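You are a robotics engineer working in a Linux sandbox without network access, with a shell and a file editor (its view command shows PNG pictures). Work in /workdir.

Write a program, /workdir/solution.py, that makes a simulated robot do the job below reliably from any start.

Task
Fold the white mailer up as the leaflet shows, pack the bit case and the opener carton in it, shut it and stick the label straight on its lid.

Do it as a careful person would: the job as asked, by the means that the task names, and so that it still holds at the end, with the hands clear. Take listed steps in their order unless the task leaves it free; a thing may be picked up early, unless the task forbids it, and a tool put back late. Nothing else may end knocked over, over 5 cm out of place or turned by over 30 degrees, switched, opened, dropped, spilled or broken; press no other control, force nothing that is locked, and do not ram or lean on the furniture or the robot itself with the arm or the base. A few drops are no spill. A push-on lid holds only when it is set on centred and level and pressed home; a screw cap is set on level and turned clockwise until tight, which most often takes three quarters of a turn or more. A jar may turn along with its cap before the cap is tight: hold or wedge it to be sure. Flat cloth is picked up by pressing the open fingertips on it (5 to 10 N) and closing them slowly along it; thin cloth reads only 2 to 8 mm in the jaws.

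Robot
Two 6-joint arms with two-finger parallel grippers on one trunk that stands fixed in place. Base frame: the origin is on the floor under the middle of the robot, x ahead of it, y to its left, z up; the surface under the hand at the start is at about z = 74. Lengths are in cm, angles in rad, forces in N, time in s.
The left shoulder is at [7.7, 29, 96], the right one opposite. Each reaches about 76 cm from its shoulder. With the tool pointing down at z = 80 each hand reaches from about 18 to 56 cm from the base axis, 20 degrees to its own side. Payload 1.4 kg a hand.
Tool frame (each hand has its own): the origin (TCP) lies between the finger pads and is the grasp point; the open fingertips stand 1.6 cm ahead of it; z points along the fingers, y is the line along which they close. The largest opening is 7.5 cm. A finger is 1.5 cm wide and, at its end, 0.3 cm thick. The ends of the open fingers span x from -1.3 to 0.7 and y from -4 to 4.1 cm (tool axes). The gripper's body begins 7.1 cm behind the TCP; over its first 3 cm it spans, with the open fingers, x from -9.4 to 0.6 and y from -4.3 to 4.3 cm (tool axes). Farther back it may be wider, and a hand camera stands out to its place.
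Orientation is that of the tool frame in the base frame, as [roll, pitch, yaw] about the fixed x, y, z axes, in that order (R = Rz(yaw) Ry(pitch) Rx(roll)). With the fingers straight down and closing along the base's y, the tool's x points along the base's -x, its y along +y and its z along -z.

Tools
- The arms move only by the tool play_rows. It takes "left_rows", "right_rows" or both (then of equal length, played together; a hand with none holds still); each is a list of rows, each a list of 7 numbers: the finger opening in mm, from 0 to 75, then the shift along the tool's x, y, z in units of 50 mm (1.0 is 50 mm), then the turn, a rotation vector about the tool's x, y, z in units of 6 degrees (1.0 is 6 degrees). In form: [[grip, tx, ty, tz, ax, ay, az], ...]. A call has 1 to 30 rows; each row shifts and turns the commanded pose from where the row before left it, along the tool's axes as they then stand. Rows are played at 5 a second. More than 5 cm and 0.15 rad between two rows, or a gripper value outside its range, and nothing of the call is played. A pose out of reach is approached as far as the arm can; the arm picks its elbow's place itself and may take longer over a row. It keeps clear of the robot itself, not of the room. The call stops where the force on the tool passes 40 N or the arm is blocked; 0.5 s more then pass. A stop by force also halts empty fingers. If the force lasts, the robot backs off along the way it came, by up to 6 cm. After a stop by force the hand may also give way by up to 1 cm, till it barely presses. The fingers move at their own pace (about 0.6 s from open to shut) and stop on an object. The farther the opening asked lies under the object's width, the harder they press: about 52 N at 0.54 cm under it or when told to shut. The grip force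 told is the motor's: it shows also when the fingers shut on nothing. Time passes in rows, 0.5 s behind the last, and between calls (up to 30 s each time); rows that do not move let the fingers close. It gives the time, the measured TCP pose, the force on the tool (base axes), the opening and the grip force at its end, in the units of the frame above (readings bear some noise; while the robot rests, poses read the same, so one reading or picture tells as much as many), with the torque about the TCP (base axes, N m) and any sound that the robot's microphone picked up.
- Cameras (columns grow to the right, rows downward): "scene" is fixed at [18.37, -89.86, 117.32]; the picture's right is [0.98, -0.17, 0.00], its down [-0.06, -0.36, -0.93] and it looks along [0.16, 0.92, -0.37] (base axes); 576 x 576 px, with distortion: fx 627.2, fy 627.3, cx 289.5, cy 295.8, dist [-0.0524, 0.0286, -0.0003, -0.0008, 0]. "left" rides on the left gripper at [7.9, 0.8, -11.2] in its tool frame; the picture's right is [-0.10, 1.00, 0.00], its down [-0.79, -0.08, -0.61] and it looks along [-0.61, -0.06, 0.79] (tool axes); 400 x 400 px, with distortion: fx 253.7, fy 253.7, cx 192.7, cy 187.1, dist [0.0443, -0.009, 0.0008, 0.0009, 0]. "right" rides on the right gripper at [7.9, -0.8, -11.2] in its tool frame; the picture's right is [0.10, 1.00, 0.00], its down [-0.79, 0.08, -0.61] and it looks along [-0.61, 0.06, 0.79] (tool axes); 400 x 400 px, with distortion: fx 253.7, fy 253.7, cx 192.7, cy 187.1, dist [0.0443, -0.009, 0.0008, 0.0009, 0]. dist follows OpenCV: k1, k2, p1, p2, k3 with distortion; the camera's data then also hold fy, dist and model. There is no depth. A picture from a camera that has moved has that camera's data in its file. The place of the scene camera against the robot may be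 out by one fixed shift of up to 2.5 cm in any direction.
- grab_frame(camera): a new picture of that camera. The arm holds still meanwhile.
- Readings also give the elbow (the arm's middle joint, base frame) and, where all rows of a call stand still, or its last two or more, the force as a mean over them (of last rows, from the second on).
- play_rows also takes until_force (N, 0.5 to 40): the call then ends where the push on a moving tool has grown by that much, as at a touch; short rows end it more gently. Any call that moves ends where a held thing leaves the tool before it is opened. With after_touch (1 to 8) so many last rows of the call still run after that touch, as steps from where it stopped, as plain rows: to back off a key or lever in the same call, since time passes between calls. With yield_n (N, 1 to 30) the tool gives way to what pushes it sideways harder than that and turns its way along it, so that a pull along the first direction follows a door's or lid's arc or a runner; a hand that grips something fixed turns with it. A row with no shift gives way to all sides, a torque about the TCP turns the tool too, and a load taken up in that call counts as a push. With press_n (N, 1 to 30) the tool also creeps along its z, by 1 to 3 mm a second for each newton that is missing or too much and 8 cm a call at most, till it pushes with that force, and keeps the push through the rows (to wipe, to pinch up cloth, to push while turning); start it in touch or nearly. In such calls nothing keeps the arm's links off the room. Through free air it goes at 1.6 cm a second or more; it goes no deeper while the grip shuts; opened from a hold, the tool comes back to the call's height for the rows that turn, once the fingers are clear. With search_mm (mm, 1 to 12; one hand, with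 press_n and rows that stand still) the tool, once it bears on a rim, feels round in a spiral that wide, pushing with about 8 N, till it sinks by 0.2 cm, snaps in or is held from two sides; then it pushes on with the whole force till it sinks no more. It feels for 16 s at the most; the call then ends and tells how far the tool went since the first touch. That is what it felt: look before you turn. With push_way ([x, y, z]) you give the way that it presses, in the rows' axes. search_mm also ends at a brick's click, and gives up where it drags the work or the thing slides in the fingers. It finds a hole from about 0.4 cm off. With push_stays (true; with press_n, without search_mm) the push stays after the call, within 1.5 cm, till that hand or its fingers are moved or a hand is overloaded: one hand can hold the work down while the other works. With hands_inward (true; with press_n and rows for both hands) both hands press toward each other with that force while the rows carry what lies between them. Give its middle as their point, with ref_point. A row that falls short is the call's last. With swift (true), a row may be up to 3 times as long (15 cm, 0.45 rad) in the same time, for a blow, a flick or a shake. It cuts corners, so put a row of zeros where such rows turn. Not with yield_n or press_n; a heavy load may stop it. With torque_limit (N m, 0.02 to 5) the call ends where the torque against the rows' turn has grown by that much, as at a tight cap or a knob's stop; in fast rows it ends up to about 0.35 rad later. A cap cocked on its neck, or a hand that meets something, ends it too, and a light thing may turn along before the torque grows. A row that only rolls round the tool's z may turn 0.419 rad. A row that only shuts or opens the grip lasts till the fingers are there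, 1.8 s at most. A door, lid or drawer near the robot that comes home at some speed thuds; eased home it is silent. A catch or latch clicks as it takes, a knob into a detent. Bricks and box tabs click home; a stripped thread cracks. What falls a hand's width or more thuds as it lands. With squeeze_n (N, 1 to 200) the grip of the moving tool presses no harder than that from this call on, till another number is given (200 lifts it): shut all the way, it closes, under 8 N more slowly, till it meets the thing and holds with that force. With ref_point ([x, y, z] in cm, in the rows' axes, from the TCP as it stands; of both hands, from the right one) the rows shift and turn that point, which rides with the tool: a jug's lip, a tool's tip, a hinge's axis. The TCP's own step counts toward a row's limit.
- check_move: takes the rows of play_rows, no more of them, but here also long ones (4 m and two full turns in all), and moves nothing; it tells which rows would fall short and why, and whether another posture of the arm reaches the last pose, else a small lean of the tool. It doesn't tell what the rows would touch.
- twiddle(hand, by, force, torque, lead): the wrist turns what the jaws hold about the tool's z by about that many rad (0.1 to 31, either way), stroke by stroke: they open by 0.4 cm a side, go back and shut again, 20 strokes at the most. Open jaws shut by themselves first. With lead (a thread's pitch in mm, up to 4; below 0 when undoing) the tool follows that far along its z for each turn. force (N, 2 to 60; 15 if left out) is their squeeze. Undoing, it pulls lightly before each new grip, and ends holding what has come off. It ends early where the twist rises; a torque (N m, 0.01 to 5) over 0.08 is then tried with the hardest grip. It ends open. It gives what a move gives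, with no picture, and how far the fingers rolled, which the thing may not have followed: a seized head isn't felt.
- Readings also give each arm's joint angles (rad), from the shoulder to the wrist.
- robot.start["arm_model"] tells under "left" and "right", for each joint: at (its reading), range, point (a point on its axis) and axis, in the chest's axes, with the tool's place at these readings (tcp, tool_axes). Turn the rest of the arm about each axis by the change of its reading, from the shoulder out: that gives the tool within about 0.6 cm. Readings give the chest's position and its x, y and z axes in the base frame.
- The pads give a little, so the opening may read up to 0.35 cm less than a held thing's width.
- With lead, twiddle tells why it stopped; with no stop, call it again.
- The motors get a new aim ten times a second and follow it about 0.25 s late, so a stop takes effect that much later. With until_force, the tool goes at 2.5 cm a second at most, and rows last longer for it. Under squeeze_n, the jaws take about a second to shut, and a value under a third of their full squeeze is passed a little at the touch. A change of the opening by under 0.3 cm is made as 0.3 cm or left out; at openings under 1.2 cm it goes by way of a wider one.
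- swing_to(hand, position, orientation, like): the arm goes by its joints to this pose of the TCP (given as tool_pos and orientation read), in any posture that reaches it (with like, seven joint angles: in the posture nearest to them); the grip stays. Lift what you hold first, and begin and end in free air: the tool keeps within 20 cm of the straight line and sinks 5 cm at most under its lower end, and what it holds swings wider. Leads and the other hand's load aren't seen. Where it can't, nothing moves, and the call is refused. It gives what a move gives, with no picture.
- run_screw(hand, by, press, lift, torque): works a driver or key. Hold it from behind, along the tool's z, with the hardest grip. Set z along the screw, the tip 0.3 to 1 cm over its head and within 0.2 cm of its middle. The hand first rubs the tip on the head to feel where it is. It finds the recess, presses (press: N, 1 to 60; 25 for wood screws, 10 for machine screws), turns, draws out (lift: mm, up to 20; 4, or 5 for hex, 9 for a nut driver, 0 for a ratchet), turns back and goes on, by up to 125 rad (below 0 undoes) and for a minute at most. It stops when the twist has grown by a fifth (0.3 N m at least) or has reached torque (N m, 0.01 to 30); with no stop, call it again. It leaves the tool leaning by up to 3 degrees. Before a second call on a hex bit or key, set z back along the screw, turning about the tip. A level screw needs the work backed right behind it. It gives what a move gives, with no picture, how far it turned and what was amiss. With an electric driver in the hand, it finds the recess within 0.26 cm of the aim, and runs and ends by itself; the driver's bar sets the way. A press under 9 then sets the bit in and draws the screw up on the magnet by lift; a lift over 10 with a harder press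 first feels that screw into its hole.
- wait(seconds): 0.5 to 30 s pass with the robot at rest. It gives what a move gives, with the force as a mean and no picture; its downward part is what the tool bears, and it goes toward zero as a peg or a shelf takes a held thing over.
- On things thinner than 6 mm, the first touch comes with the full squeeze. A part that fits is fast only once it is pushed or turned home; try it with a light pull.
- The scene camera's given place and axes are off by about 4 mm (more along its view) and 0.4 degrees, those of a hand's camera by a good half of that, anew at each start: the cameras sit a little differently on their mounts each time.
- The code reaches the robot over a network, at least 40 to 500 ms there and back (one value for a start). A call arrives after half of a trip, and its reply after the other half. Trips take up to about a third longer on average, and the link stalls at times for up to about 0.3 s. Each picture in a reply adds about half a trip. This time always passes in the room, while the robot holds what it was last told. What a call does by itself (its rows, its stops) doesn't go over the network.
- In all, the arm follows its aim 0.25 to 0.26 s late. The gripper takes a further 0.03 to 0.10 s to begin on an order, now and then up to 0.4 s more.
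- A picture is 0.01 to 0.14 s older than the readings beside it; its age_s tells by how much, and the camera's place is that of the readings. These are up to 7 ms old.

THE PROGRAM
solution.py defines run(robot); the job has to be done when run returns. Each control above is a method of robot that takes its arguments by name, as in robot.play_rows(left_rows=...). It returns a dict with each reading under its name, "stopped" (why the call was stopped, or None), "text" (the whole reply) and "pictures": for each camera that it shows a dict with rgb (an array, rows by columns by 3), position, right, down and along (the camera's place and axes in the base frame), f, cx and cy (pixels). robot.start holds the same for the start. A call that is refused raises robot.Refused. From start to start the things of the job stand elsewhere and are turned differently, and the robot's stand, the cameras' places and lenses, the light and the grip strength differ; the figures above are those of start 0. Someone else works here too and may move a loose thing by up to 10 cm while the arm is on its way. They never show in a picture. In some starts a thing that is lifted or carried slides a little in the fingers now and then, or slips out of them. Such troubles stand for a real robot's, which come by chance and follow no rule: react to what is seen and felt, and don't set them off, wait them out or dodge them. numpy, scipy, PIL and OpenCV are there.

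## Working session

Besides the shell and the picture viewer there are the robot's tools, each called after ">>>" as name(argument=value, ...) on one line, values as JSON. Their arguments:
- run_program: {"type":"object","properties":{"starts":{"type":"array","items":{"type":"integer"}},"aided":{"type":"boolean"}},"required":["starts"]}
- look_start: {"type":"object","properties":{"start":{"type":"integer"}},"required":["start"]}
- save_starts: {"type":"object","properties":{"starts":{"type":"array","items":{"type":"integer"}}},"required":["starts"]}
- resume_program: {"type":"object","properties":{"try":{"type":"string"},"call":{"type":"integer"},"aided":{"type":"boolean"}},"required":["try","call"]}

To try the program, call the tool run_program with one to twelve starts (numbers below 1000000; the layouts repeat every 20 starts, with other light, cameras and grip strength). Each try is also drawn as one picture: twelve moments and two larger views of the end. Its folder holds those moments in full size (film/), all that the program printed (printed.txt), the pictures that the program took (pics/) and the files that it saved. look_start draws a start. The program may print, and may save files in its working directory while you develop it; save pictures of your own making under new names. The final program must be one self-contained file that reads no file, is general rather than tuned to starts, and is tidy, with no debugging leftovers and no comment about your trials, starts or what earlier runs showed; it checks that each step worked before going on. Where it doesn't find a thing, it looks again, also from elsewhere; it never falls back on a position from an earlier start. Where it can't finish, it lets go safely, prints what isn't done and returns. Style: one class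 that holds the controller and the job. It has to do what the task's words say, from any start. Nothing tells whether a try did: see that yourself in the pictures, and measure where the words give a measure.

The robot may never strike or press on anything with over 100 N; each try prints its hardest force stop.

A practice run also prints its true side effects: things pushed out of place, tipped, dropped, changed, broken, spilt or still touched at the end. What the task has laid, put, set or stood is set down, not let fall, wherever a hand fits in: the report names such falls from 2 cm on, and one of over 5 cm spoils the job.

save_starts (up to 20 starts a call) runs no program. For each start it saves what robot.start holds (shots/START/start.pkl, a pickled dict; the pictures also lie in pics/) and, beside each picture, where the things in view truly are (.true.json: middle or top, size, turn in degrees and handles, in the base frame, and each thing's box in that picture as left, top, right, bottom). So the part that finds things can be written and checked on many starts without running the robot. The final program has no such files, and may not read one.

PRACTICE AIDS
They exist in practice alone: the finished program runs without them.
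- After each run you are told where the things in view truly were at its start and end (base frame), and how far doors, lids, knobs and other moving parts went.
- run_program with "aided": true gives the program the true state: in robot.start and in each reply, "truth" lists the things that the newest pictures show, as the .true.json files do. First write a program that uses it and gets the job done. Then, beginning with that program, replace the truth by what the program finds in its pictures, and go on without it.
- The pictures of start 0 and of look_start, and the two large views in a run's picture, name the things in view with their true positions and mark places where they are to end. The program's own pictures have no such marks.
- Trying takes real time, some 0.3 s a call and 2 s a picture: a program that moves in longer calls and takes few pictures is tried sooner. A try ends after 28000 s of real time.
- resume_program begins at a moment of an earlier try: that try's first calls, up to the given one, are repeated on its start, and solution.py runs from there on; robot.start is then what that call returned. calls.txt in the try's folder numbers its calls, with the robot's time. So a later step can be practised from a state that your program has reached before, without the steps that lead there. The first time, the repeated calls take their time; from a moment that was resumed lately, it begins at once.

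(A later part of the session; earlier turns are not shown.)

```bash
cd /workdir && sed -n 1,420p src/4_steps.py
```

```text
    # ------------------------------------------------------------ making room

    def item_grasp(self, item, target):
        """Tool axes, in the item's frame, and the target frame that leave the left arm most room to move."""
        choices = []
        for end, target_end, pitch in itertools.product((0, 180), (0, 180), (15, 30, 0, -12, 42)):
            axes, there = tool(end, pitch), target + vec(0, 0, target_end)
            room = min(self.slack(LEFT, [(z * EZ, axes) for z in (0.6, 9)], frame) for frame in (item, there))
            choices.append((room - abs(pitch - 15) / 500, axes, there))
        return max(choices, key=lambda choice: choice[0])[1:]

    def pick(self, name, target):
        """Grip the item and lift it a little. Returns the tool axes, and the target frame for that grip.

        On its way down the hand watches whether the item is moved. Glare can feign that, so an item that is
        found again just where it was lost is taken without watching.
        """
        def unmoved(frame):
            return (np.abs(wrap(frame - item, 180)) < (1.2, 1.2, 10)).all()

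        def watch():
            seen = spot(self.shoot(LEFT), name)
            if not (seen and seen[1] < 2.4 and unmoved(seen[0]) or unmoved(self.lost_at)):
                self.lost_at = item
                self.expect(False, f'the {name} is not seen where it was')

        item = self.items[name] = self.find(LEFT, name, self.items.get(name))
        axes, there = self.item_grasp(item, target)
        self.fly(LEFT, (7 * EZ, axes), (3.2 * EZ, axes), grip=75, frame=item)
        watch()
        self.go(LEFT, (0.7 * EZ, axes), step=0.3, frame=item, until_force=15)
        watch()
        self.grip_item(name)
        self.carried = name, axes, self.tip(LEFT)[0][2]
        self.carry([(3.7 * EZ, axes)], item)
        return axes, there

    def grip_item(self, name):
        self.pinch(LEFT, f'the {name}', *SIZES[name][1] + vec(-0.5, 0.3), squeeze_n=ITEMS[name])

    def carry(self, ways, frame, step=2.5):
        """Move the held item; if it slips out, note where that was."""
        name = self.carried[0]
        self.go(LEFT, *ways, step=step, frame=frame, loaded=True)
        if not self.holds(LEFT, *SIZES[name][1] + vec(-0.5, 0.3)):
            self.items[name], self.carried = self.tip(LEFT, ORIGIN)[0] * (1, 1, 0), None
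            self.expect(False, f'the {name} slipped from the fingers')

    def set_down(self, frame, level):
        """See where the item that hangs over the frame sits in the fingers, and lower it till it is in place."""
        name, axes, overhang = self.carried
        point, shot = self.tip(LEFT, frame)[0], self.shoot(LEFT)
        seen, aim = spot(shot, name, point[2] - overhang), frame
        if seen and seen[1] < 1.4:
            middle = shot['eye'][:2] + (seen[0][:2] - shot['eye'][:2]) * SIZES[name][0] / seen[2]
            aim = frame + vec(*to_base(frame, point)[:2] - middle, wrap(frame[2] - seen[0][2], 180))
        self.carry([(z * EZ, axes) for z in (point[2], level + 3.7)], aim, step=1)
        with contextlib.suppress(RuntimeError):
            self.go(LEFT, ((level + min(overhang, 0.6) - 0.1) * EZ, axes), step=0.3, frame=aim,
                    loaded=True, until_force=15)
        self.set_grip(10 * self.opening(LEFT) + 10, LEFT, squeeze_n=200)
        self.items[name], self.carried = frame, None
        self.go(LEFT, (10 * EZ, axes), free=True, frame=aim)

    def clear_table(self):
        """Set the things to be packed aside if they lie where the mailer will be folded."""
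        def corners(name, frame):
            return to_base(frame, SIZES[name] * list(itertools.product((-.5, 0, .5), (-.5, .5), (0,))))[:, :2]

        places = self.items
        places.update({name: self.find(LEFT, name, places.get(name)) for name in ITEMS})
        for (name, other), wish in zip(itertools.permutations(ITEMS), ((36, 34, 0), (49, 34, 0))):
            if corners(name, places[name])[:, 1].min() > 30:
                continue
            taken = np.vstack([corners(other, places[other]), to_base(self.box, RIM_POINTS)[:, :2]])
            sites = [vec(x, *site) for x in range(35, 56, 2) for site in ((35, 0), (39, 0), (37.5, 90))]
            site = max(sites, key=lambda site: min(np.linalg.norm(
                corners(name, site)[:, None] - taken, axis=2).min(), 3.3) - 0.03 * np.abs(site - wish).sum())
            axes, site = self.pick(name, site)
            self.carry(self.swing(LEFT, (3.7 * EZ, axes), site), site)
            self.set_down(site, 0)

    def slide(self, target):
        """Slide the flat blank towards the target frame, with the fingertips of both hands on its side flaps."""
        def touch(hand, part=0, z=0):
            point, axes = sided(hand, (3.5, 12, CARD + 0.3 + z), -60, 8, 0)
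            return to_base(self.box + (target - self.box) * part, point) - TABLE * EZ, axes

        def dragged(hand):
            ways = [touch(hand, part) for part in np.linspace(0, 1.15, 6)]
            lead = (ways[-1][0] - ways[0][0]) / max(gap(ways[0], ways[-1])[0], 1)
            return [shifted(way, *1.5 * lead) for way in ways]

        self.both(lambda hand: self.swing(hand, touch(hand, z=6), ORIGIN) + [touch(hand, z=1.2)],
                  grip=0, step=4, free=True, frame=ORIGIN)
        self.both(lambda hand: [touch(hand)] * 6, frame=ORIGIN, press_n=3)
        self.both(dragged, step=1.2, frame=ORIGIN, press_n=3)
        self.box = target.copy()
        for hand in HANDS:
            self.rest(hand)
        self.both(lambda hand: [shifted(self.aim(hand), z=z) for z in (2, 7)], free=True)

    def centre(self):
        """Bring the flat blank square in front of the robot."""
        for _ in range(10):
            self.look_flat()
            if (np.abs(self.box - self.flat_place) < (0.9, 2, 4)).all():
                return
            self.slide(self.flat_place)
        self.expect(False, 'the flat mailer does not slide')

    # ------------------------------------------------------------ front and back walls

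    def lift_wing(self, radius):
        """Crease the left wing so that it stands clear of the table and a finger fits under it."""
        axes = tool(14, 25, -8)

        def finger(y, z):
            way = by_finger((vec(17.5, y, z), axes), np.sign(axes[1, 1]), 45)
            return way[0] + 0.6 * axes[:, 0] * np.sign(axes[2, 0]), axes

        self.fly(LEFT, finger(14.1, 8), finger(14.1, 1.2), grip=45)
        hold = vec(15.5, 2, 0.6), tool(20, 26, 34)
        self.press(RIGHT, self.swing(RIGHT, shifted(hold, -1.5, -2, 7)) + [hold], 18, grip=0, step=4)
        self.go(LEFT, finger(14.1, -0.7), step=0.5)
        level = self.tip(LEFT)[0][2] - finger(14.1, 0)[0][2] + 0.12
        self.go(LEFT, finger(14.1, level), finger(8.15 + radius, level), step=0.5)
        self.go(LEFT, *[finger(4.4 + radius + 3.75 * cos(angle), level + 5.03 * sin(angle))
                        for angle in (1.5, 3, 4.5, 6, *np.linspace(8, 50, 7))], finger(14.8, 5), step=1.2)
        self.go(RIGHT, hold, shifted(hold, x=-2, z=5), free=True)
        self.folds['left wing'] = 14
        self.withdraw(*HANDS)
        self.look(WING_DOUBTS)

    def raise_lid(self):
        """Swing the lid upright on a finger and pinch it; a flat lid is first lifted by its wing, so that it gapes."""
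        def under(x, y, z):
            return by_finger((vec(x, y, z), tool(22, 0, -68)), 1, 75)

        first, wing = max(np.mean(self.lid_angles()) - 15, 12), self.folds['left wing']
        approach = [shifted(lid_lift(first), y=11, z=2)] if first > 12 else [under(15.5, 17, 7), under(15.5, 16, 1.5)]
        self.fly(LEFT, *approach, grip=75)
        hold = vec(-3.5, -7, 0.65), tool(90, 44)
        self.press(RIGHT, self.swing(RIGHT, shifted(hold, z=5.5)) + [hold], 22, grip=50)
        if first == 12:
            self.go(LEFT, under(15.5, 15, 0.3), under(17, wing_reach(wing), 0.3), step=0.7)
            self.go(LEFT, *[lid_lift(angle, wing=wing) for angle in range(6, 49, 6)], step=2)
            self.wait(2)
            self.go(LEFT, *[lid_lift(angle, wing=wing) for angle in (40, 30, 20, 10, 4)], lid_lift(4), step=2)
        self.go(LEFT, *[lid_lift(angle) for angle in (*np.arange(first, 67, 9), 75, 85, 96)], step=2)
        for grip in (50, 25, 0):
            self.go(LEFT, lid_lift(96, grip), grip=grip)
        self.pinch(LEFT, 'the lid')
        self.go(LEFT, lid_pinch(98, 98, 7))
        self.go(RIGHT, shifted(hold, z=1), shifted(hold, -2, -6, 7.5), free=True)
        self.folds.update({'back': 85, 'lid': 12, 'left wing': 6})

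    def lid_angles(self):
        """The angles of the back wall and the lid from the table."""
        return self.folds['back'], self.folds['back'] + self.folds['lid']

    def take_lid(self, way):
        if gap(self.tip(LEFT), way)[0] > 3:
            self.fly(LEFT, shifted(way, y=11, z=2), grip=75)
        self.go(LEFT, way, step=1.5)
        self.pinch(LEFT, 'the lid')

    def drag_blank(self, pinch, trail):
        """Take the blank, by this pinch on its lid, to where it is folded; the floor trails behind the lid."""
        self.withdraw(RIGHT)
        target = FIRST_PLACE + (-0.3, -0.3, 1)
        for _ in range(3):
            self.box = target + trail
            self.go(LEFT, pushing(pinch, 2), step=1.5)
            self.expect(self.holds(LEFT), 'the lid slipped from the fingers')
            self.box = target.copy()
            self.withdraw(RIGHT)
            self.look({'back': (75, 85, 95), 'lid': (-10, 5, 20)})
            if (np.abs(self.box - target) < (0.8, 1.5, 4)).all():
                break
            trail = trail + target - self.box

    def fold_back_wall(self):
        """Overbend the back wall so that it stays upright, and bend the lid back out of the way."""
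        back, lid = self.lid_angles()
        if back < 6:
            self.centre()
            for radius in (2.6, 2.1, 1.7):
                if self.folds['left wing'] < 10:
                    self.lift_wing(radius)
            self.expect(self.folds['left wing'] >= 10, 'the wing slips off the finger')
        if self.slack(LEFT, [lid_pinch(back, lid)], self.box) < 0.1:
            self.raise_lid()
        else:
            self.take_lid(lid_pinch(back, lid))
            self.go(LEFT, *[lid_pinch(*angles, 7) for angles in np.linspace((back, lid), (98, 98), 6)], step=1.5)
        self.drag_blank(lid_pinch(98, 98), vec(4, 2.5, 3))
        self.go(LEFT, *[lid_pinch(angle, angle, 7) for angle in np.linspace(100, 137, 9)], step=1.5)
        self.expect(self.holds(LEFT), 'the lid slipped from the fingers')
        clear = vec(2, -14, 14), tool(65, 30, 4)
        self.fly(RIGHT, clear, back_push(136, off=4), grip=0, step=2.5)
        self.go(RIGHT, back_push(136), back_push(141, 12), step=1)
        self.move({LEFT: [lid_pinch(149, 137), lid_pinch(157, 135)], RIGHT: [back_push(149, 20), back_push(157, 28)]},
                  step=0.5)
        self.wait(2)
        self.go(LEFT, *[lid_pinch(154, lid) for lid in (127, 117, 107)], step=1)
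        self.wait(4)
        self.go(LEFT, lid_pinch(154, 127))
        self.move({LEFT: [lid_pinch(147, 121, 3), lid_pinch(139, 115, 7)],
                   RIGHT: [back_push(149, 14), back_push(141, 8)]}, step=0.5)
        self.go(RIGHT, back_push(138, off=4), clear, free=True)
        self.go(LEFT, *[lid_pinch(angle, angle - 24, 4) for angle in np.linspace(134, 96, 8)], step=2)
        self.go(LEFT, lid_pinch(96, 72), grip=50)
        self.folds.update({'back': 95, 'lid': -30, 'left wing': 10, 'left back ear': -42, 'right back ear': -42})
        self.withdraw(RIGHT)
        self.look()
        self.expect(self.folds['back'] > 84 and self.folds['lid'] < -12, 'the back wall springs back')

    def raise_front_wall(self):
        """Lift the blank by its lid to get a finger under the front wall, and turn that wall upright."""
        back = self.folds['back']
        lid = back + self.folds['lid'] + 5

        def held(lift):
            return shifted(lid_pinch(back, lid), z=lift)

        def wall(angle, force=0, radius=3.3):
            return front_pinch(angle, force, radius, pitch=26, y=-5)

        def scoop(x, z, angle=44):
            return vec(x, -5, z) + 3.75 * slope(90 - angle), wall(angle)[1]

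        self.take_lid(held(0))
        if (np.abs(self.box - FIRST_PLACE) > (2.2, 4, 8)).any():
            self.drag_blank(held(0), ORIGIN)
            self.go(LEFT, held(0))
        self.fly(RIGHT, (vec(-9, -9, 12), wall(70)[1]), scoop(-12.4, 3, 52), grip=75, step=2.5)
        self.go(RIGHT, scoop(-12.4, 0.9, 52))
        self.go(LEFT, held(3), held(6.8), step=1.5)
        self.go(RIGHT, scoop(-9.3, 0.9), step=1)
        self.go(LEFT, held(0.8), step=1.2)
        for grip in (50, 25, 0):
            self.go(RIGHT, blend(wall(44)[:2], scoop(-9.3, 0.9), grip / 75), grip=grip)
        self.pinch(RIGHT, 'the front wall')
        self.go(LEFT, held(0.3), grip=45)
        self.go(RIGHT, wall(50, 6), *[wall(angle, 10) for angle in (60, 75, 90)], step=1.5)
        self.go(LEFT, shifted(held(0), y=9, z=3), free=True)
        self.folds['front'] = 87
        self.withdraw(LEFT)
        self.box[0] += 1.5
        self.look()

    def fold_front_wall(self):
        """Overbend the front wall while the left hand holds the floor down."""
        if self.folds['front'] < 38:
            self.raise_front_wall()
        elif (np.abs(self.box - FIRST_PLACE) > (2.2, 4, 8)).any():
            self.hold_by_front()
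            self.withdraw(LEFT)
            self.look()
        hold = vec(2.6, 2, 0.65), tool(-90, 40, 8)
        self.fly(LEFT, shifted(hold, -2.6, 12, 9.5), shifted(hold, -0.5, 1, 2.5), grip=0, step=2.5)
        self.press(LEFT, [hold], 23)
        if self.holds(RIGHT):
            self.go(RIGHT, front_pinch(88, 0, 3.8, 26, -5))
            self.set_grip(20, RIGHT)
            self.go(RIGHT, front_pinch(72, 0, 4.5, 26, -5), free=True)
        self.go(RIGHT, front_pinch(60, 0, 8, 26, -5), free=True)
        self.go(RIGHT, front_push(30, radius=7.5), front_push(30), grip=0, free=True)
        self.go(RIGHT, *[front_push(angle) for angle in np.linspace(50, 138, 9)],
                front_push(146, 14), front_push(156, 27), step=1.5)
        self.wait(6)
        bent = self.tip(RIGHT)[0][2] > 0.7
        self.go(RIGHT, *[front_push(angle) for angle in np.linspace(142, 72, 8)])
        self.go(RIGHT, front_pinch(75, radius=8.5), free=True)
        self.go(LEFT, shifted(hold, z=1), shifted(hold, -1.6, 4, 8.5), shifted(hold, -2, 14, 12), free=True)
        self.folds.update({'front': 92, 'left front ear': -38, 'right front ear': -38} if bent else {'front': 55})
        self.withdraw(*HANDS)
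        self.look({'front': (40, 55, 70, 92)})
        self.expect(self.folds['front'] > 75, 'the front wall springs back')

    def take_front_wall(self):
        angle = self.folds['front']
        self.fly(RIGHT, front_pinch(angle, radius=8.5), step=2.5)
        self.set_grip(35, RIGHT)
        self.go(RIGHT, front_pinch(angle), step=1.5)
        self.pinch(RIGHT, 'the front wall')
        self.go(RIGHT, front_pinch(92, 10))

    # ------------------------------------------------------------ side walls

    def fold_ears(self, hand):
        """Overbend the two ears on this hand's side, so that they stay turned in."""
        def back(angle, turned=None):
            turned = angle if turned is None else turned
            axes = sided(hand, ORIGIN, np.interp(turned, [-50, 30, 100], [0, 12, 35]),
                         np.interp(turned, [-50, 100], [5, -8]), -58)[1]
            return ear_point(hand, 'back', angle, 83), axes

        def front(angle, turned=None):
            roll = np.interp(angle if turned is None else turned, [110, 150], [0, -15])
            return ear_point(hand, 'front', angle, 90), sided(hand, ORIGIN, -75, 50, roll)[1]

        side = SIDE[hand]
        self.fly(hand, *[sided(hand, point, 0, 5, -58) for point in ((9, 20, 9), (11, 15, 2.4), (10.8, 11.6, 2.2))],
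                 grip=0, step=2.5)
        self.go(hand, *[back(angle) for angle in np.linspace(-30, 158, 11)], step=1.2)
        self.wait(4)
        self.go(hand, *[back(angle, 100) for angle in (130, 105, 80, 60)], shifted(back(60, 100), y=4 * side, z=3),
                step=1.5, free=True)
        self.go(hand, sided(hand, (-3, 20, 11), -30, 30, -25), shifted(front(-58), -2, 4 * side, 3),
                shifted(front(-58), x=-1), free=True)
        self.go(hand, *[front(angle) for angle in np.linspace(-40, 158, 11)], step=1.2)
        self.wait(4)
        self.go(hand, *[front(angle, 0) for angle in (130, 105, 80, 60)], shifted(front(60), y=4 * side, z=4),
                step=1.5, free=True)
        self.folds.update({f'{hand} front ear': 85, f'{hand} back ear': 87})

    def raise_flap(self, hand):
        """The other hand lifts the box for a moment, so that a finger gets under the long side flap."""
        holder, flap = OTHER[hand], [f'{hand} {name}' for name in ('outer', 'top', 'inner')]
        if holder == RIGHT:
            up = front_pinch(80, 6), front_pinch(62), shifted(front_pinch(62), z=3.5)
            down = front_pinch(64), front_pinch(90, 15)
        else:
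            up, down = (side_pinch(LEFT), side_pinch(LEFT, 6.5)), (side_pinch(LEFT), side_pinch(LEFT, force=15))
        self.fly(hand, flap_push(hand, 24, 9, -30), flap_push(hand, 25, 3, -40), flap_push(hand, 24.8, 1, -42),
                 grip=0, step=2.5)
        creased = sum(self.folds[name] for name in flap) > 45
        self.go(holder, *up)
        self.go(hand, flap_push(hand, 15 if creased else 20.6, 0.9, -50), step=1)
        with contextlib.suppress(RuntimeError):
            self.go(holder, down[0], step=1, until_force=20)
        self.expect(self.tip(holder)[0][2] < down[0][0][2] + 1, 'the mailer does not come down on the table')
        self.go(holder, down[1], step=1)
        if not creased:
            self.go(hand, flap_push(hand, 20.2, 2, -50), step=1.2)
            self.folds.update(dict.fromkeys(flap, 6))
            self.look(steady=True)
            self.expect(sum(self.folds[name] for name in flap) > 7, 'the finger did not get under the side flap')
            self.go(hand, *[flap_push(hand, *place) for place in (
                (19.9, 3.6, -50), (18.2, 2.3, -52), (16.2, 1.1, -54), (15.7, 2.1, -54, 5))], step=0.8)
        self.expect(self.holds(holder, most=1.3), 'the mailer slipped from the fingers')

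    def roll_flap(self, hand):
        """One finger stands the flap's outer wall up while the other rolls the rest over the ears and down inside."""
        self.go(hand, flap_push(hand, 14.6, 2.9, -54, 12), flap_push(hand, 12.9, 4.2, -55, 20), step=0.8)
        for place in ((12.4, 4.6, -55, 24, 20), (11.9, 4.9, -55, 27, 38), (11.4, 5.1, -55, 30, 56)):
            self.go(hand, flap_push(hand, *place), grip=place[-1], step=0.7)
        self.go(hand, *[flap_push(hand, y, z, roll, 33, 60) for y, z, roll in (
            (10.7, 5.1, -45), (10.1, 4.9, -33), (9.8, 4.5, -23))], grip=60, step=0.7)
        for inner, outer in (((4, 5.8), (9.8, 4.3)), ((4.6, 4.2), (9.7, 3.7)), ((5.2, 3.2), (9.8, 3.3)),
                             ((6, 2.4), (9.8, 2.8)), ((6.8, 2.3), (9.8, 2.6))):
            way, grip = astride(hand, inner, outer)
            self.go(hand, way, grip=grip, step=0.5)
        self.go(hand, side_pinch(hand, 2.4, y=8.6, roll=5), grip=0)
        self.go(hand, side_pinch(hand, 2.4), step=0.15)
        self.expect(self.holds(hand, 0.7, 1.3), f'the {hand} side flap did not roll over')

    def guide_wall(self, hand):
        """Close the fingers to just the double wall's thickness, which puts its tabs over their slots."""
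        for grip in (9.5, 9.5, 9.2, 9.8, 9.5):
            self.set_grip(13, hand)
            self.go(hand, palm_press(hand, 1.4), step=0.3)
            self.set_grip(grip, hand)
            if self.opening(hand) < 0.975 and self.reading[f'{hand}_finger_force'] < 12:
                return

    def seat_tabs(self, hand):
        """Guide the double wall between the fingers and press on its top till both its tabs click into the floor."""
        offset = 0.8 * (self.tip(hand)[0][1] - self.aim(hand)[0][1])
        self.box[:2] = to_base(self.box, offset * EY)[:2]
        self.set_grip(13, hand)
        self.go(hand, blend(side_pinch(hand, 3.4), palm_press(hand, 2.6), 0.5), palm_press(hand, 2.4), step=0.7)
        for _ in range(4):
            if self.clicks >= 2:
                break
            self.guide_wall(hand)
            with contextlib.suppress(RuntimeError):
                for step in range(2, 16):
                    self.go(hand, palm_press(hand, 1.4 - 0.08 * step, 2.2 * step), step=0.15)
                    if self.clicks >= 2 or np.linalg.norm(self.reading[f'{hand}_contact_force']) > 33:
                        break
            self.go(hand, palm_press(hand, 1.6))
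        self.set_grip(13, hand)
        self.set_grip(35, hand)
        self.go(hand, side_pinch(hand, 10.5), free=True)
        if self.clicks >= 2:
            self.note_side(hand, *LOCKED_SIDE)

    def note_side(self, hand, *angles):
        names = (f'{hand} {name}' for name in ('outer', 'top', 'inner', 'front ear', 'back ear'))
        self.folds.update(zip(names, angles), front=89, back=85)

    def side_locked(self, hand):
        return min(self.folds[f'{hand} outer'], self.folds[f'{hand} inner']) > 80

    def fold_side(self, hand):
        ears = {f'{hand} {wall} ear': (-40, 0, 45, 85) for wall in ('front', 'back')}
        if not self.side_locked(hand):
            (self.hold_by_front if hand == LEFT else self.hold_by_side)()
            self.withdraw(hand)
            self.look()
            if min(self.folds[ear] for ear in ears) < 65:
                self.fold_ears(hand)
                self.withdraw(hand)
                self.look(ears)
                self.expect(min(self.folds[ear] for ear in ears) > 55, f'the {hand} ears spring back')
            self.clicks = 0
            self.raise_flap(hand)
            self.note_side(hand, 50, 38, 70, 85, 85)
            self.roll_flap(hand)
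            self.seat_tabs(hand)
            self.withdraw(hand)
            self.look(side_doubts(hand))
        self.expect(self.side_locked(hand), f'the {hand} side wall does not lock')
        self.note_side(hand, *LOCKED_SIDE)

    def hold_by_front(self):
        """The right hand, pinching the front wall, puts the box in its first place and holds it down."""
```

```bash
cd /workdir && sed -n 420,800p src/4_steps.py
```

```text
        """The right hand, pinching the front wall, puts the box in its first place and holds it down."""
        if not self.holds(RIGHT):
            self.take_front_wall()
        self.go(RIGHT, front_pinch(92, 1))
        self.box = FIRST_PLACE + (1, 0, 0)
        self.go(RIGHT, front_pinch(92, 1), front_pinch(92, 15), step=1)

    def hold_by_side(self, target=SECOND_PLACE):
        """The left hand, pinching the side wall, takes the box to the target frame and holds it down."""
        if not self.holds(LEFT, 0.6, 1.3):
            self.fly(LEFT, side_pinch(LEFT, 11), side_pinch(LEFT, 8), grip=35)
            self.go(LEFT, side_pinch(LEFT))
            self.pinch(LEFT, 'the side wall', 0.6, 1.3)
        if self.holds(RIGHT):
            self.go(RIGHT, front_pinch(90), grip=30)
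            self.go(RIGHT, front_pinch(90, radius=9), (vec(-8, -16, 14), tool(45, 20)), free=True)
        elif target[1] < self.box[1]:
            self.fly(RIGHT, sided(RIGHT, *PARKED), frame=target)
        self.go(LEFT, side_pinch(LEFT, 3.6))
        self.box = target.copy()
        self.go(LEFT, side_pinch(LEFT, 3.6), side_pinch(LEFT), side_pinch(LEFT, force=12), step=2)
        self.expect(self.holds(LEFT, 0.6, 1.3), 'the side wall slipped from the fingers')

    # ------------------------------------------------------------ tuck flap, packing, wings, shutting

    def crease_tuck(self):
        self.withdraw(RIGHT, to=PARKED)
        self.hold_by_side(TUCK_PLACE)
        self.withdraw(RIGHT)
        self.look()
        back, lid = self.lid_angles()
        self.fly(RIGHT, tuck_pinch(back, lid, 32, 4, -16), tuck_pinch(back, lid, 32, y=-11), grip=75, step=2.5)
        self.go(RIGHT, tuck_pinch(back, lid, 32), step=1.5)
        self.pinch(RIGHT, 'the tuck flap')
        self.go(RIGHT, *[tuck_pinch(back, lid + (47 - lid) * part, 32 + 78 * part) for part in np.linspace(0.1, 1, 10)])
        self.wait(3)
        self.go(RIGHT, *[tuck_pinch(back, 47 + (lid - 47) * part, 110 - 48 * part) for part in np.linspace(0.2, 1, 5)])
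        self.set_grip(30, RIGHT)
        self.go(RIGHT, tuck_pinch(back, lid, 62, 5, -12), free=True)
        self.folds['tuck'] = 58
        self.withdraw(RIGHT)
        self.look({'tuck': (0, 20, 40, 60)})
        self.expect(self.folds['tuck'] > 45, 'the tuck flap springs back')

    def stand_box(self):
        """Leave the box standing in its last place, with both hands free to look at it."""
        self.withdraw(*[hand for hand in HANDS if not self.holds(hand, most=1.3)])
        if not self.holds(LEFT, most=1.3):
            self.look()
        if self.holds(LEFT, most=1.3) or (np.abs(self.box - LAST_PLACE) > (2.5, 3.5, 10)).any():
            self.hold_by_side(LAST_PLACE)
            self.go(LEFT, side_pinch(LEFT))
            self.set_grip(35, LEFT)
            self.go(LEFT, side_pinch(LEFT, 11), free=True)
            self.withdraw(*HANDS)
            self.look()

    def packing_place(self):
        return vec(*to_base(self.box, PACKING_PLACE)[:2], self.box[2] - 90)

    def pack(self, name):
        self.stand_box()
        self.withdraw(RIGHT, to=PARKED)
        if np.linalg.norm(self.items[name][:2] - self.box[:2]) > 7:
            axes, place = self.pick(name, self.packing_place())
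            beside = to_frame(place, to_base(self.box, (-2, 20.5, 3.7))), axes
            self.carry([*self.swing(LEFT, beside, place), shifted(beside, z=6), (9.7 * EZ, axes)], place)
            self.set_down(place, LEVELS[name])
        else:
            self.fly(LEFT, (12 * EZ, tool(-90, 0)), grip=75)
        seen = spot(self.shoot(LEFT), name, LEVELS[name])
        self.go(LEFT, shifted(self.aim(LEFT), x=-1, y=18), step=4, free=True)
        if not seen or np.linalg.norm(seen[0][:2] - self.box[:2]) > 5:
            self.items[name] = vec(*to_base(self.box, 20 * EY)[:2], 0)
            self.expect(False, f'the {name} is not in the box')

    def look_inside(self):
        """How far left of its place each item lies. The case shows under the carton only from the front."""
        self.fly(LEFT, sided(LEFT, *TO_FRONT), sided(LEFT, *FRONT_VIEW), grip=75)
        shot = self.shoot(LEFT)
        self.go(LEFT, sided(LEFT, *TO_FRONT), sided(LEFT, *LOOKOUT), step=4, free=True)
        return {name: packed_offset(shot, self.box, name) for name in ITEMS}

    def centre_item(self, name, offset):
        """Take a packed item by its sides and shift it to the middle, where the lid's wings pass its ends."""
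        place, axes = self.packing_place(), tool(0, 22)

        def way(share, z):
            return vec(-share * offset, 0, LEVELS[name] + z), axes

        approach = [(to_frame(place, to_base(self.box, point)), axes) for point in ((-4, 14, 13), (-3, 0, 12))]
        self.withdraw(RIGHT, to=PARKED)
        self.fly(LEFT, *approach, (8 * EZ, axes), grip=66, frame=place)
        seen = spot(self.shoot(LEFT), 'opener carton', LEVELS['opener carton'])
        self.expect(seen and abs(wrap(seen[0][2] - place[2], 180)) < 20, 'the items do not lie along the box')
        pile = vec(*to_base(place, to_frame(place, (*seen[0][:2], TABLE)) * EY)[:2], place[2])
        pile[2] += wrap(seen[0][2] - place[2], 180)
        self.go(LEFT, way(0.5, 6), way(0.5, 0.7), step=0.5, frame=pile, until_force=15)
        self.grip_item(name)
        self.go(LEFT, way(0.4, 1.5), way(-0.5, 1.5), way(-0.5, 0.6), step=0.5, frame=place)
        self.set_grip(10 * self.opening(LEFT) + 10, LEFT, squeeze_n=200)
        self.go(LEFT, way(-0.5, 6), *approach[::-1], free=True, frame=place)
        self.withdraw(*HANDS)
        self.look()

    def crease_wings(self):
        """Pinch both wings and twist each in turn, while the other hand steadies the lid."""
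        back, lid = self.lid_angles()

        def wing(hand, angle, **offsets):
            return wing_pinch(hand, back, lid, angle, **offsets)

        self.both(lambda hand: self.swing(hand, wing(hand, 28, aside=3.5, along=11)) + [wing(hand, 28, aside=2)],
                  grip=75)
        self.both(lambda hand: [wing(hand, 28), wing(hand, 35)], step=1.2)
        self.set_grip(0, LEFT, RIGHT)
        self.expect(self.holds(LEFT) and self.holds(RIGHT), 'a hand missed its wing')
        self.move({LEFT: [wing(LEFT, angle) for angle in np.linspace(45, 120, 9)], RIGHT: [wing(RIGHT, 40)]})
        self.wait(3)
        self.move({LEFT: [wing(LEFT, angle) for angle in np.linspace(110, 45, 8)],
                   RIGHT: [wing(RIGHT, angle) for angle in np.linspace(40, 120, 9)]})
        self.wait(3)
        self.move({LEFT: [wing(LEFT, angle) for angle in np.linspace(50, 65, 6)],
                   RIGHT: [wing(RIGHT, angle) for angle in np.linspace(110, 65, 6)]})
        self.set_grip(30, LEFT, RIGHT)
        self.both(lambda hand: [wing(hand, 65, depth=8), wing(hand, 50, depth=10)], free=True)
        self.folds.update({'left wing': 62, 'right wing': 62})
        self.withdraw(*HANDS)
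        self.look()

    def swing_lid(self, angle, rest, pull=0):
        """Clamp both wings against the lid, so that they stay square, and bend the lid; it springs back to rest.

        Opening the lid pushes the box away, which a pull towards the robot makes up for.
        """
        back, lid = np.minimum(self.lid_angles(), 137)

        def clamp(places, grip=None, **options):
            ways = {hand: [wing_clamp(hand, back, *place, grip) for place in places] for hand in HANDS}
            self.both(lambda hand: [way for way, _ in ways[hand]], grip=ways[LEFT][-1][1], **options)

        clamp([(lid, 11.5, 3.5)], 55)
        clamp([(lid, 8.5, 3.5), (lid, 6.1, 3.3)], 55, step=1)
        for y, over in ((5.6, 2.8), (5, 2), (4.6, 1.3)):
            clamp([(lid, y, over)], step=0.5)
        for part in np.linspace(lid, angle, 13)[1:].reshape(3, 4):
            self.box[0] -= pull / 3
            clamp([(between, 4.6, 1.3) for between in part])
        self.wait(4)
        clamp([(angle + (rest - angle) * part, y, over)
               for part, y, over in ((0.2, 5.8, 2.8), (0.55, 8, 3.2), (0.7, 10, 3.2))], 40, step=1.2)
        self.both(lambda hand: [shifted(self.aim(hand), y=SIDE[hand], z=5)], free=True)
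        self.folds.update({'back': 87, 'lid': rest - 87, 'left wing': 95, 'right wing': 95})
        self.withdraw(*HANDS)
        self.look(WINGS_DOUBTS)

    def fold_wings(self):
        """Turn the wings in and leave the lid leaning forwards; if it leans that way already, open it first."""
        if self.folds['lid'] > 0:
            self.swing_lid(52, 70, self.box[0] + 2 - LAST_PLACE[0])
        elif self.folds['lid'] < -15:
            self.stand_box()
        if min(self.folds[f'{hand} wing'] for hand in HANDS) < 45:
            self.crease_wings()
        offsets = self.look_inside()
        for name in 2 * list(ITEMS):
            if abs(offsets[name]) > PLAY[name] - 0.3:
                self.centre_item(name, offsets[name])
                offsets = self.look_inside()
        self.swing_lid(135, 105)
        self.expect(min(self.folds[f'{hand} wing'] for hand in HANDS) > 83, 'the wings spring back')
        for name, offset in self.look_inside().items():
            self.expect(abs(offset) < PLAY[name], f'the {name} has slid under a wing')

    def lower_lid(self):
        """Lower the lid with the left hand while the right steers the tuck flap in behind the front wall."""
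        back, lid, tuck = 88, self.lid_angles()[1], self.folds['tuck']
        start = tuck_push(back, lid, tuck, 1.2)
        self.move({LEFT: self.swing(LEFT, (vec(10, 12, 14), tool(-90, 45))) + [lid_push(back, lid, off=2.5)],
                   RIGHT: self.swing(RIGHT, shifted(start, y=-14, z=1)) + [shifted(start, y=-4, z=2)]},
                  grip=0, free=True)
        self.go(RIGHT, shifted(start, z=0.7), *[tuck_push(back, angle, tuck + 0.35 * (angle - lid), 1.2)
                                                for angle in np.linspace(lid, 126, 5)], step=1)
        self.go(LEFT, lid_push(back, 122, off=2), lid_push(back, 122), lid_push(back, 128), step=0.8)
        self.move({LEFT: [lid_push(back, angle) for angle in (132, 136, 140)],
                   RIGHT: [tuck_push(back, angle, tuck + 8, 1.2) for angle in (130, 132, 134)]}, step=0.8)
        self.move({LEFT: [lid_push(back, 140)],
                   RIGHT: [tuck_push(back, 136, tuck - 12, 2.5), tuck_push(back, 139, tuck - 10),
                           *[tuck_push(back, 139, angle) for angle in np.linspace(tuck, 118, 6)]]}, step=0.7, free=True)
        for angle, bend, radius in ((142, 120, 3.8), (147, 120, 3.6), (152, 118, 3.3),
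                                    (156, 114, 2.9), (159, 109, 2.5)):
            self.move({LEFT: [lid_push(back, angle + 1.5)], RIGHT: [tuck_push(back, angle, bend, radius)]},
                      step=0.5, free=True)
        self.go(RIGHT, shifted(self.aim(RIGHT), x=-2, z=0.6), (vec(-8, -8, 12), self.aim(RIGHT)[1]), step=1)

    def shut(self):
        """Lower the lid, press it home and feel that it is down. A lid that has sprung out is creased anew."""
        if 30 < self.folds['lid'] < 59:
            self.fold_wings()
        if self.folds['lid'] < 59:
            self.lower_lid()
        else:
            self.fly(LEFT, (vec(2, 12, 15), tool(-90, 45)), lid_push(88, 135), lid_push(88, 150), grip=0)
        self.go(LEFT, *[lid_push(88, angle) for angle in (167, 174, 180)], lid_push(88, 180, 15), step=0.5)
        self.wait(6)
        down = self.tip(LEFT)[0][2] < LID_TOP + 0.95
        self.go(LEFT, *[lid_push(88, angle) for angle in (180, 170, 160, 130)], step=0.7)
        self.folds.update({'back': 89, 'lid': 92, 'tuck': 88, 'left wing': 90, 'right wing': 90})
        self.withdraw(*HANDS)
        self.look(LID_DOUBTS)
        self.expect(down and self.folds['lid'] > 82, 'the lid does not shut')

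    # ------------------------------------------------------------ the label

    def label_grasp(self, label):
        """The droop and the hold that leave the right arm most room both to peel the label and to lay it."""
        def room(choice):
            droop, hold = choice
            grip = vec(LABEL_GRIP, 0, LABEL_HEIGHT), label_axes(droop, hold[2])
            peel = [shifted(grip, x=x, z=z) for x, z in ((-4, 4), (-4, 0.8), (0, 0), (1, 8))]
            lay = [label_way(hold, 7), label_way(hold, 0.7), shifted(label_way(hold, 1.8), x=-3)]
            return min(self.slack(RIGHT, peel, label), self.slack(RIGHT, lay, self.box), 0.2) - droop / 500

        return max(((droop, vec(LABEL_GRIP, 0, skew)) for droop in range(25, 61, 5) for skew in range(10, 36, 5)),
                   key=room)

    def peel_label(self):
        label = self.find(RIGHT, 'label')
        droop, hold = self.label_grasp(label)
        grip = vec(LABEL_GRIP, 0, LABEL_HEIGHT), label_axes(droop, hold[2])
        self.fly(RIGHT, shifted(grip, x=-4, z=4), shifted(grip, x=-4, z=0.8), grip=30, frame=label)
        self.go(RIGHT, shifted(grip, x=-2, z=0.3), grip, step=0.8, frame=label, until_force=20)
        self.set_grip(0, RIGHT)
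        self.go(RIGHT, *[shifted(grip, x=x, z=z) for x, z in ((0, 1), (0.3, 2.5), (0.8, 4.5), (1, 7), (0, 9))],
                step=0.6, frame=label)
        shot = self.shoot(RIGHT)
        points = to_base(label, list(itertools.product((1, 2, 3), (-2, 0, 2), [LABEL_HEIGHT])))
        self.expect((sample(shot['light'], project(shot, points)) > 0).mean() < 0.3, 'the label stayed on its feeder')
        self.label_hold = hold

    def hold_up_label(self):
        self.fly(RIGHT, (vec(37, -8.5, 11), rot_z(65) @ label_axes(18, 0)), grip=0, step=2.5, frame=ORIGIN)

    def measure_hold(self, hold):
        """Show the label to the left camera, to see how it really sits in the right hand."""
        self.hold_up_label()
        point, axes = self.tip(RIGHT, ORIGIN)
        plane = axes @ label_axes(0, hold[2]).T @ rot_y(4)
        for view in (tool(-60, 20), tool(-40, 24)):
            self.fly(LEFT, (point - hold[0] * plane[:, 0] - 11 * view[:, 2], view), grip=75, frame=ORIGIN)
            seen = spot(seen_from(self.shoot_past_fingers(LEFT), point + TABLE * EZ, plane), 'label')
            if seen and seen[1] < 0.8 and np.linalg.norm(seen[0][:2] - VIEW_CENTRE[:2]) < 5:
                grip = to_frame(seen[0], VIEW_CENTRE)[:2]
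                hold = vec(*np.clip(hold[:2], grip - 0.4, grip + 0.4), hold[2] - seen[0][2])
                break
        self.withdraw(LEFT)
        return hold

    def label_on_lid(self):
        """Whether the left camera sees print at the label's place."""
        centre = to_base(self.box, LABEL_PLACE)
        self.fly(LEFT, self.overlook(LEFT, centre - TABLE * EZ, 12), grip=75, frame=ORIGIN)
        shot = seen_from(self.shoot(LEFT), centre, rot_z(self.box[2]))
        light = top_view(shot, shot['light'], VIEW_CENTRE[0] + np.arange(-4, 4, 0.1), np.arange(-3, 3, 0.1), 0)
        return (light < cv2.blur(light, (15, 15)) - 0.1).mean() > 0.04

    def lay_label(self):
        """Lay the label down from its far end, hold that end down with the left hand and let go.

        The right fingers then shut again, so that they still have the label if it clings to them.
        """
        hold = self.measure_hold(self.label_hold)
        self.look()
        self.fly(RIGHT, label_way(hold, 8), step=2.5)
        self.go(RIGHT, *[label_way(hold, height) for height in np.linspace(3.5, 0.7, 5)], step=0.5)
        self.fly(LEFT, lid_touch(LEFT, 2.2, 9, 5), lid_touch(LEFT, 2.2, z=2), grip=0)
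        self.go(LEFT, lid_touch(LEFT, 2.2), lid_touch(LEFT, 2.2, force=6), step=0.6)
        release = label_way(hold, 1.2)
        self.go(RIGHT, release, grip=12)
        self.go(RIGHT, shifted(release, x=-3, z=0.6), step=0.5, free=True)
        self.go(RIGHT, shifted(release, x=-3, z=4), free=True)
        self.hold_up_label()
        self.go(LEFT, lid_touch(LEFT, 2.2), lid_touch(LEFT, 2.2, z=4), free=True)
        self.expect(self.label_on_lid(), 'the label is not seen on the lid')

    def rub_label(self):
        """Rub the label flat while the right hand holds the box."""
        self.withdraw(*HANDS)
        self.look(LID_DOUBTS)
        self.press(RIGHT, [lid_touch(RIGHT, 0, -6, 4), lid_touch(RIGHT, 0, -5.4)], 13, grip=0)
        self.fly(LEFT, lid_touch(LEFT, 3.2, 9, 5), lid_touch(LEFT, 3.2, z=2), grip=0)
        for y in (0, 1.8, -1.8):
            self.go(LEFT, *[lid_touch(LEFT, x, y, z, force) for x, z, force in (
                (3.2, 0.8, 0), (3.2, 0, 0), (3.2, 0, 4), (-3.6, 0, 4), (-3.6, 0, 0), (-3.6, 0.8, 0))], step=1)
        self.go(LEFT, lid_touch(LEFT, -3, z=3), lid_touch(LEFT, 0, 12, 8), free=True)
        self.go(RIGHT, lid_touch(RIGHT, 0, -5.4), lid_touch(RIGHT, 0, -6, 4), free=True)
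        self.withdraw(*HANDS)
        self.look(LID_DOUBTS)
        self.expect(self.folds['lid'] > 82, 'the lid has come open')
        self.expect(self.label_on_lid(), 'the label is not seen on the lid')
        self.withdraw(LEFT)

    # ------------------------------------------------------------ the whole job

    def prepare(self):
        """Find the blank and choose its place: nearer, clear of the leaflet, but with its floor still on the table."""
        self.find_blank()
        self.table_front = max(self.table_front, to_base(self.box, RIM_POINTS)[:, 0].min())
        self.flat_place = vec(np.clip(self.box[0] - 6, 28.3, 35.5), 0, 0)
        self.survey(WIDE_STATIONS)

    def square_blank(self):
        self.centre()
        self.survey(CLOSE_STATIONS)

    def steps(self):
        """Each step's name, its method, and the angles at which a failed attempt may leave its folds."""
        return [
            ('find the mailer', self.prepare, None),
            ('make room', self.clear_table, None),
            ('square the mailer', self.square_blank, None),
            ('fold the back wall', self.fold_back_wall,
             {'back': range(0, 110, 12), 'lid': range(-30, 31, 15), **WING_DOUBTS}),
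            ('fold the front wall', self.fold_front_wall, {'front': range(0, 110, 12)}),
            ('fold the left side', lambda: self.fold_side(LEFT), side_doubts(LEFT)),
            ('fold the right side', lambda: self.fold_side(RIGHT), side_doubts(RIGHT)),
            ('crease the tuck flap', self.crease_tuck, {'tuck': range(0, 70, 15)}),
            ('pack the bit case', lambda: self.pack('bit case'), {}),
            ('pack the opener carton', lambda: self.pack('opener carton'), {}),
            ('fold the wings', self.fold_wings, WINGS_DOUBTS),
            ('shut the lid', self.shut, LID_DOUBTS),
            ('peel the label', self.peel_label, {}),
            ('lay the label on the lid', self.lay_label, None),
            ('rub the label down', self.rub_label, None)]

    def let_go(self):
        """Put back what is being carried and take both hands off the work."""
        if self.carried:
            name, axes, _ = self.carried
            self.carry([shifted(self.tip(LEFT), z=10 - self.tip(LEFT)[0][2])], self.box)
            self.carry(self.swing(LEFT, (10 * EZ, axes), self.items[name]), self.items[name])
            self.set_down(self.items[name], 0)
        for hand in HANDS:
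            self.back_out(hand)

    def attempt(self, name, *actions):
        try:
            for action in actions:
                action()
        except (RuntimeError, self.robot.Refused) as trouble:
            print(f'Trying to {name}: {trouble}.')
            return False
        return True

    def complete(self, name, step, doubts):
        """Do a step; after a failure, let go, see how things stand and take it up again."""
        def review():
            if doubts is not None:
                self.withdraw(*HANDS)
                self.look(doubts)

        return self.attempt(name, step) or any(self.attempt(name, self.let_go, review, step) for _ in range(5))

    def run(self):
        steps = self.steps()
        while steps and self.complete(*steps[0]):
            del steps[0]
        if steps:
            any(self.attempt('let go', self.let_go) for _ in range(3))
            print('Not done: ' + ', '.join(name for name, *_ in steps) + '.')


def run(robot):
    MailerJob(robot).run()
```

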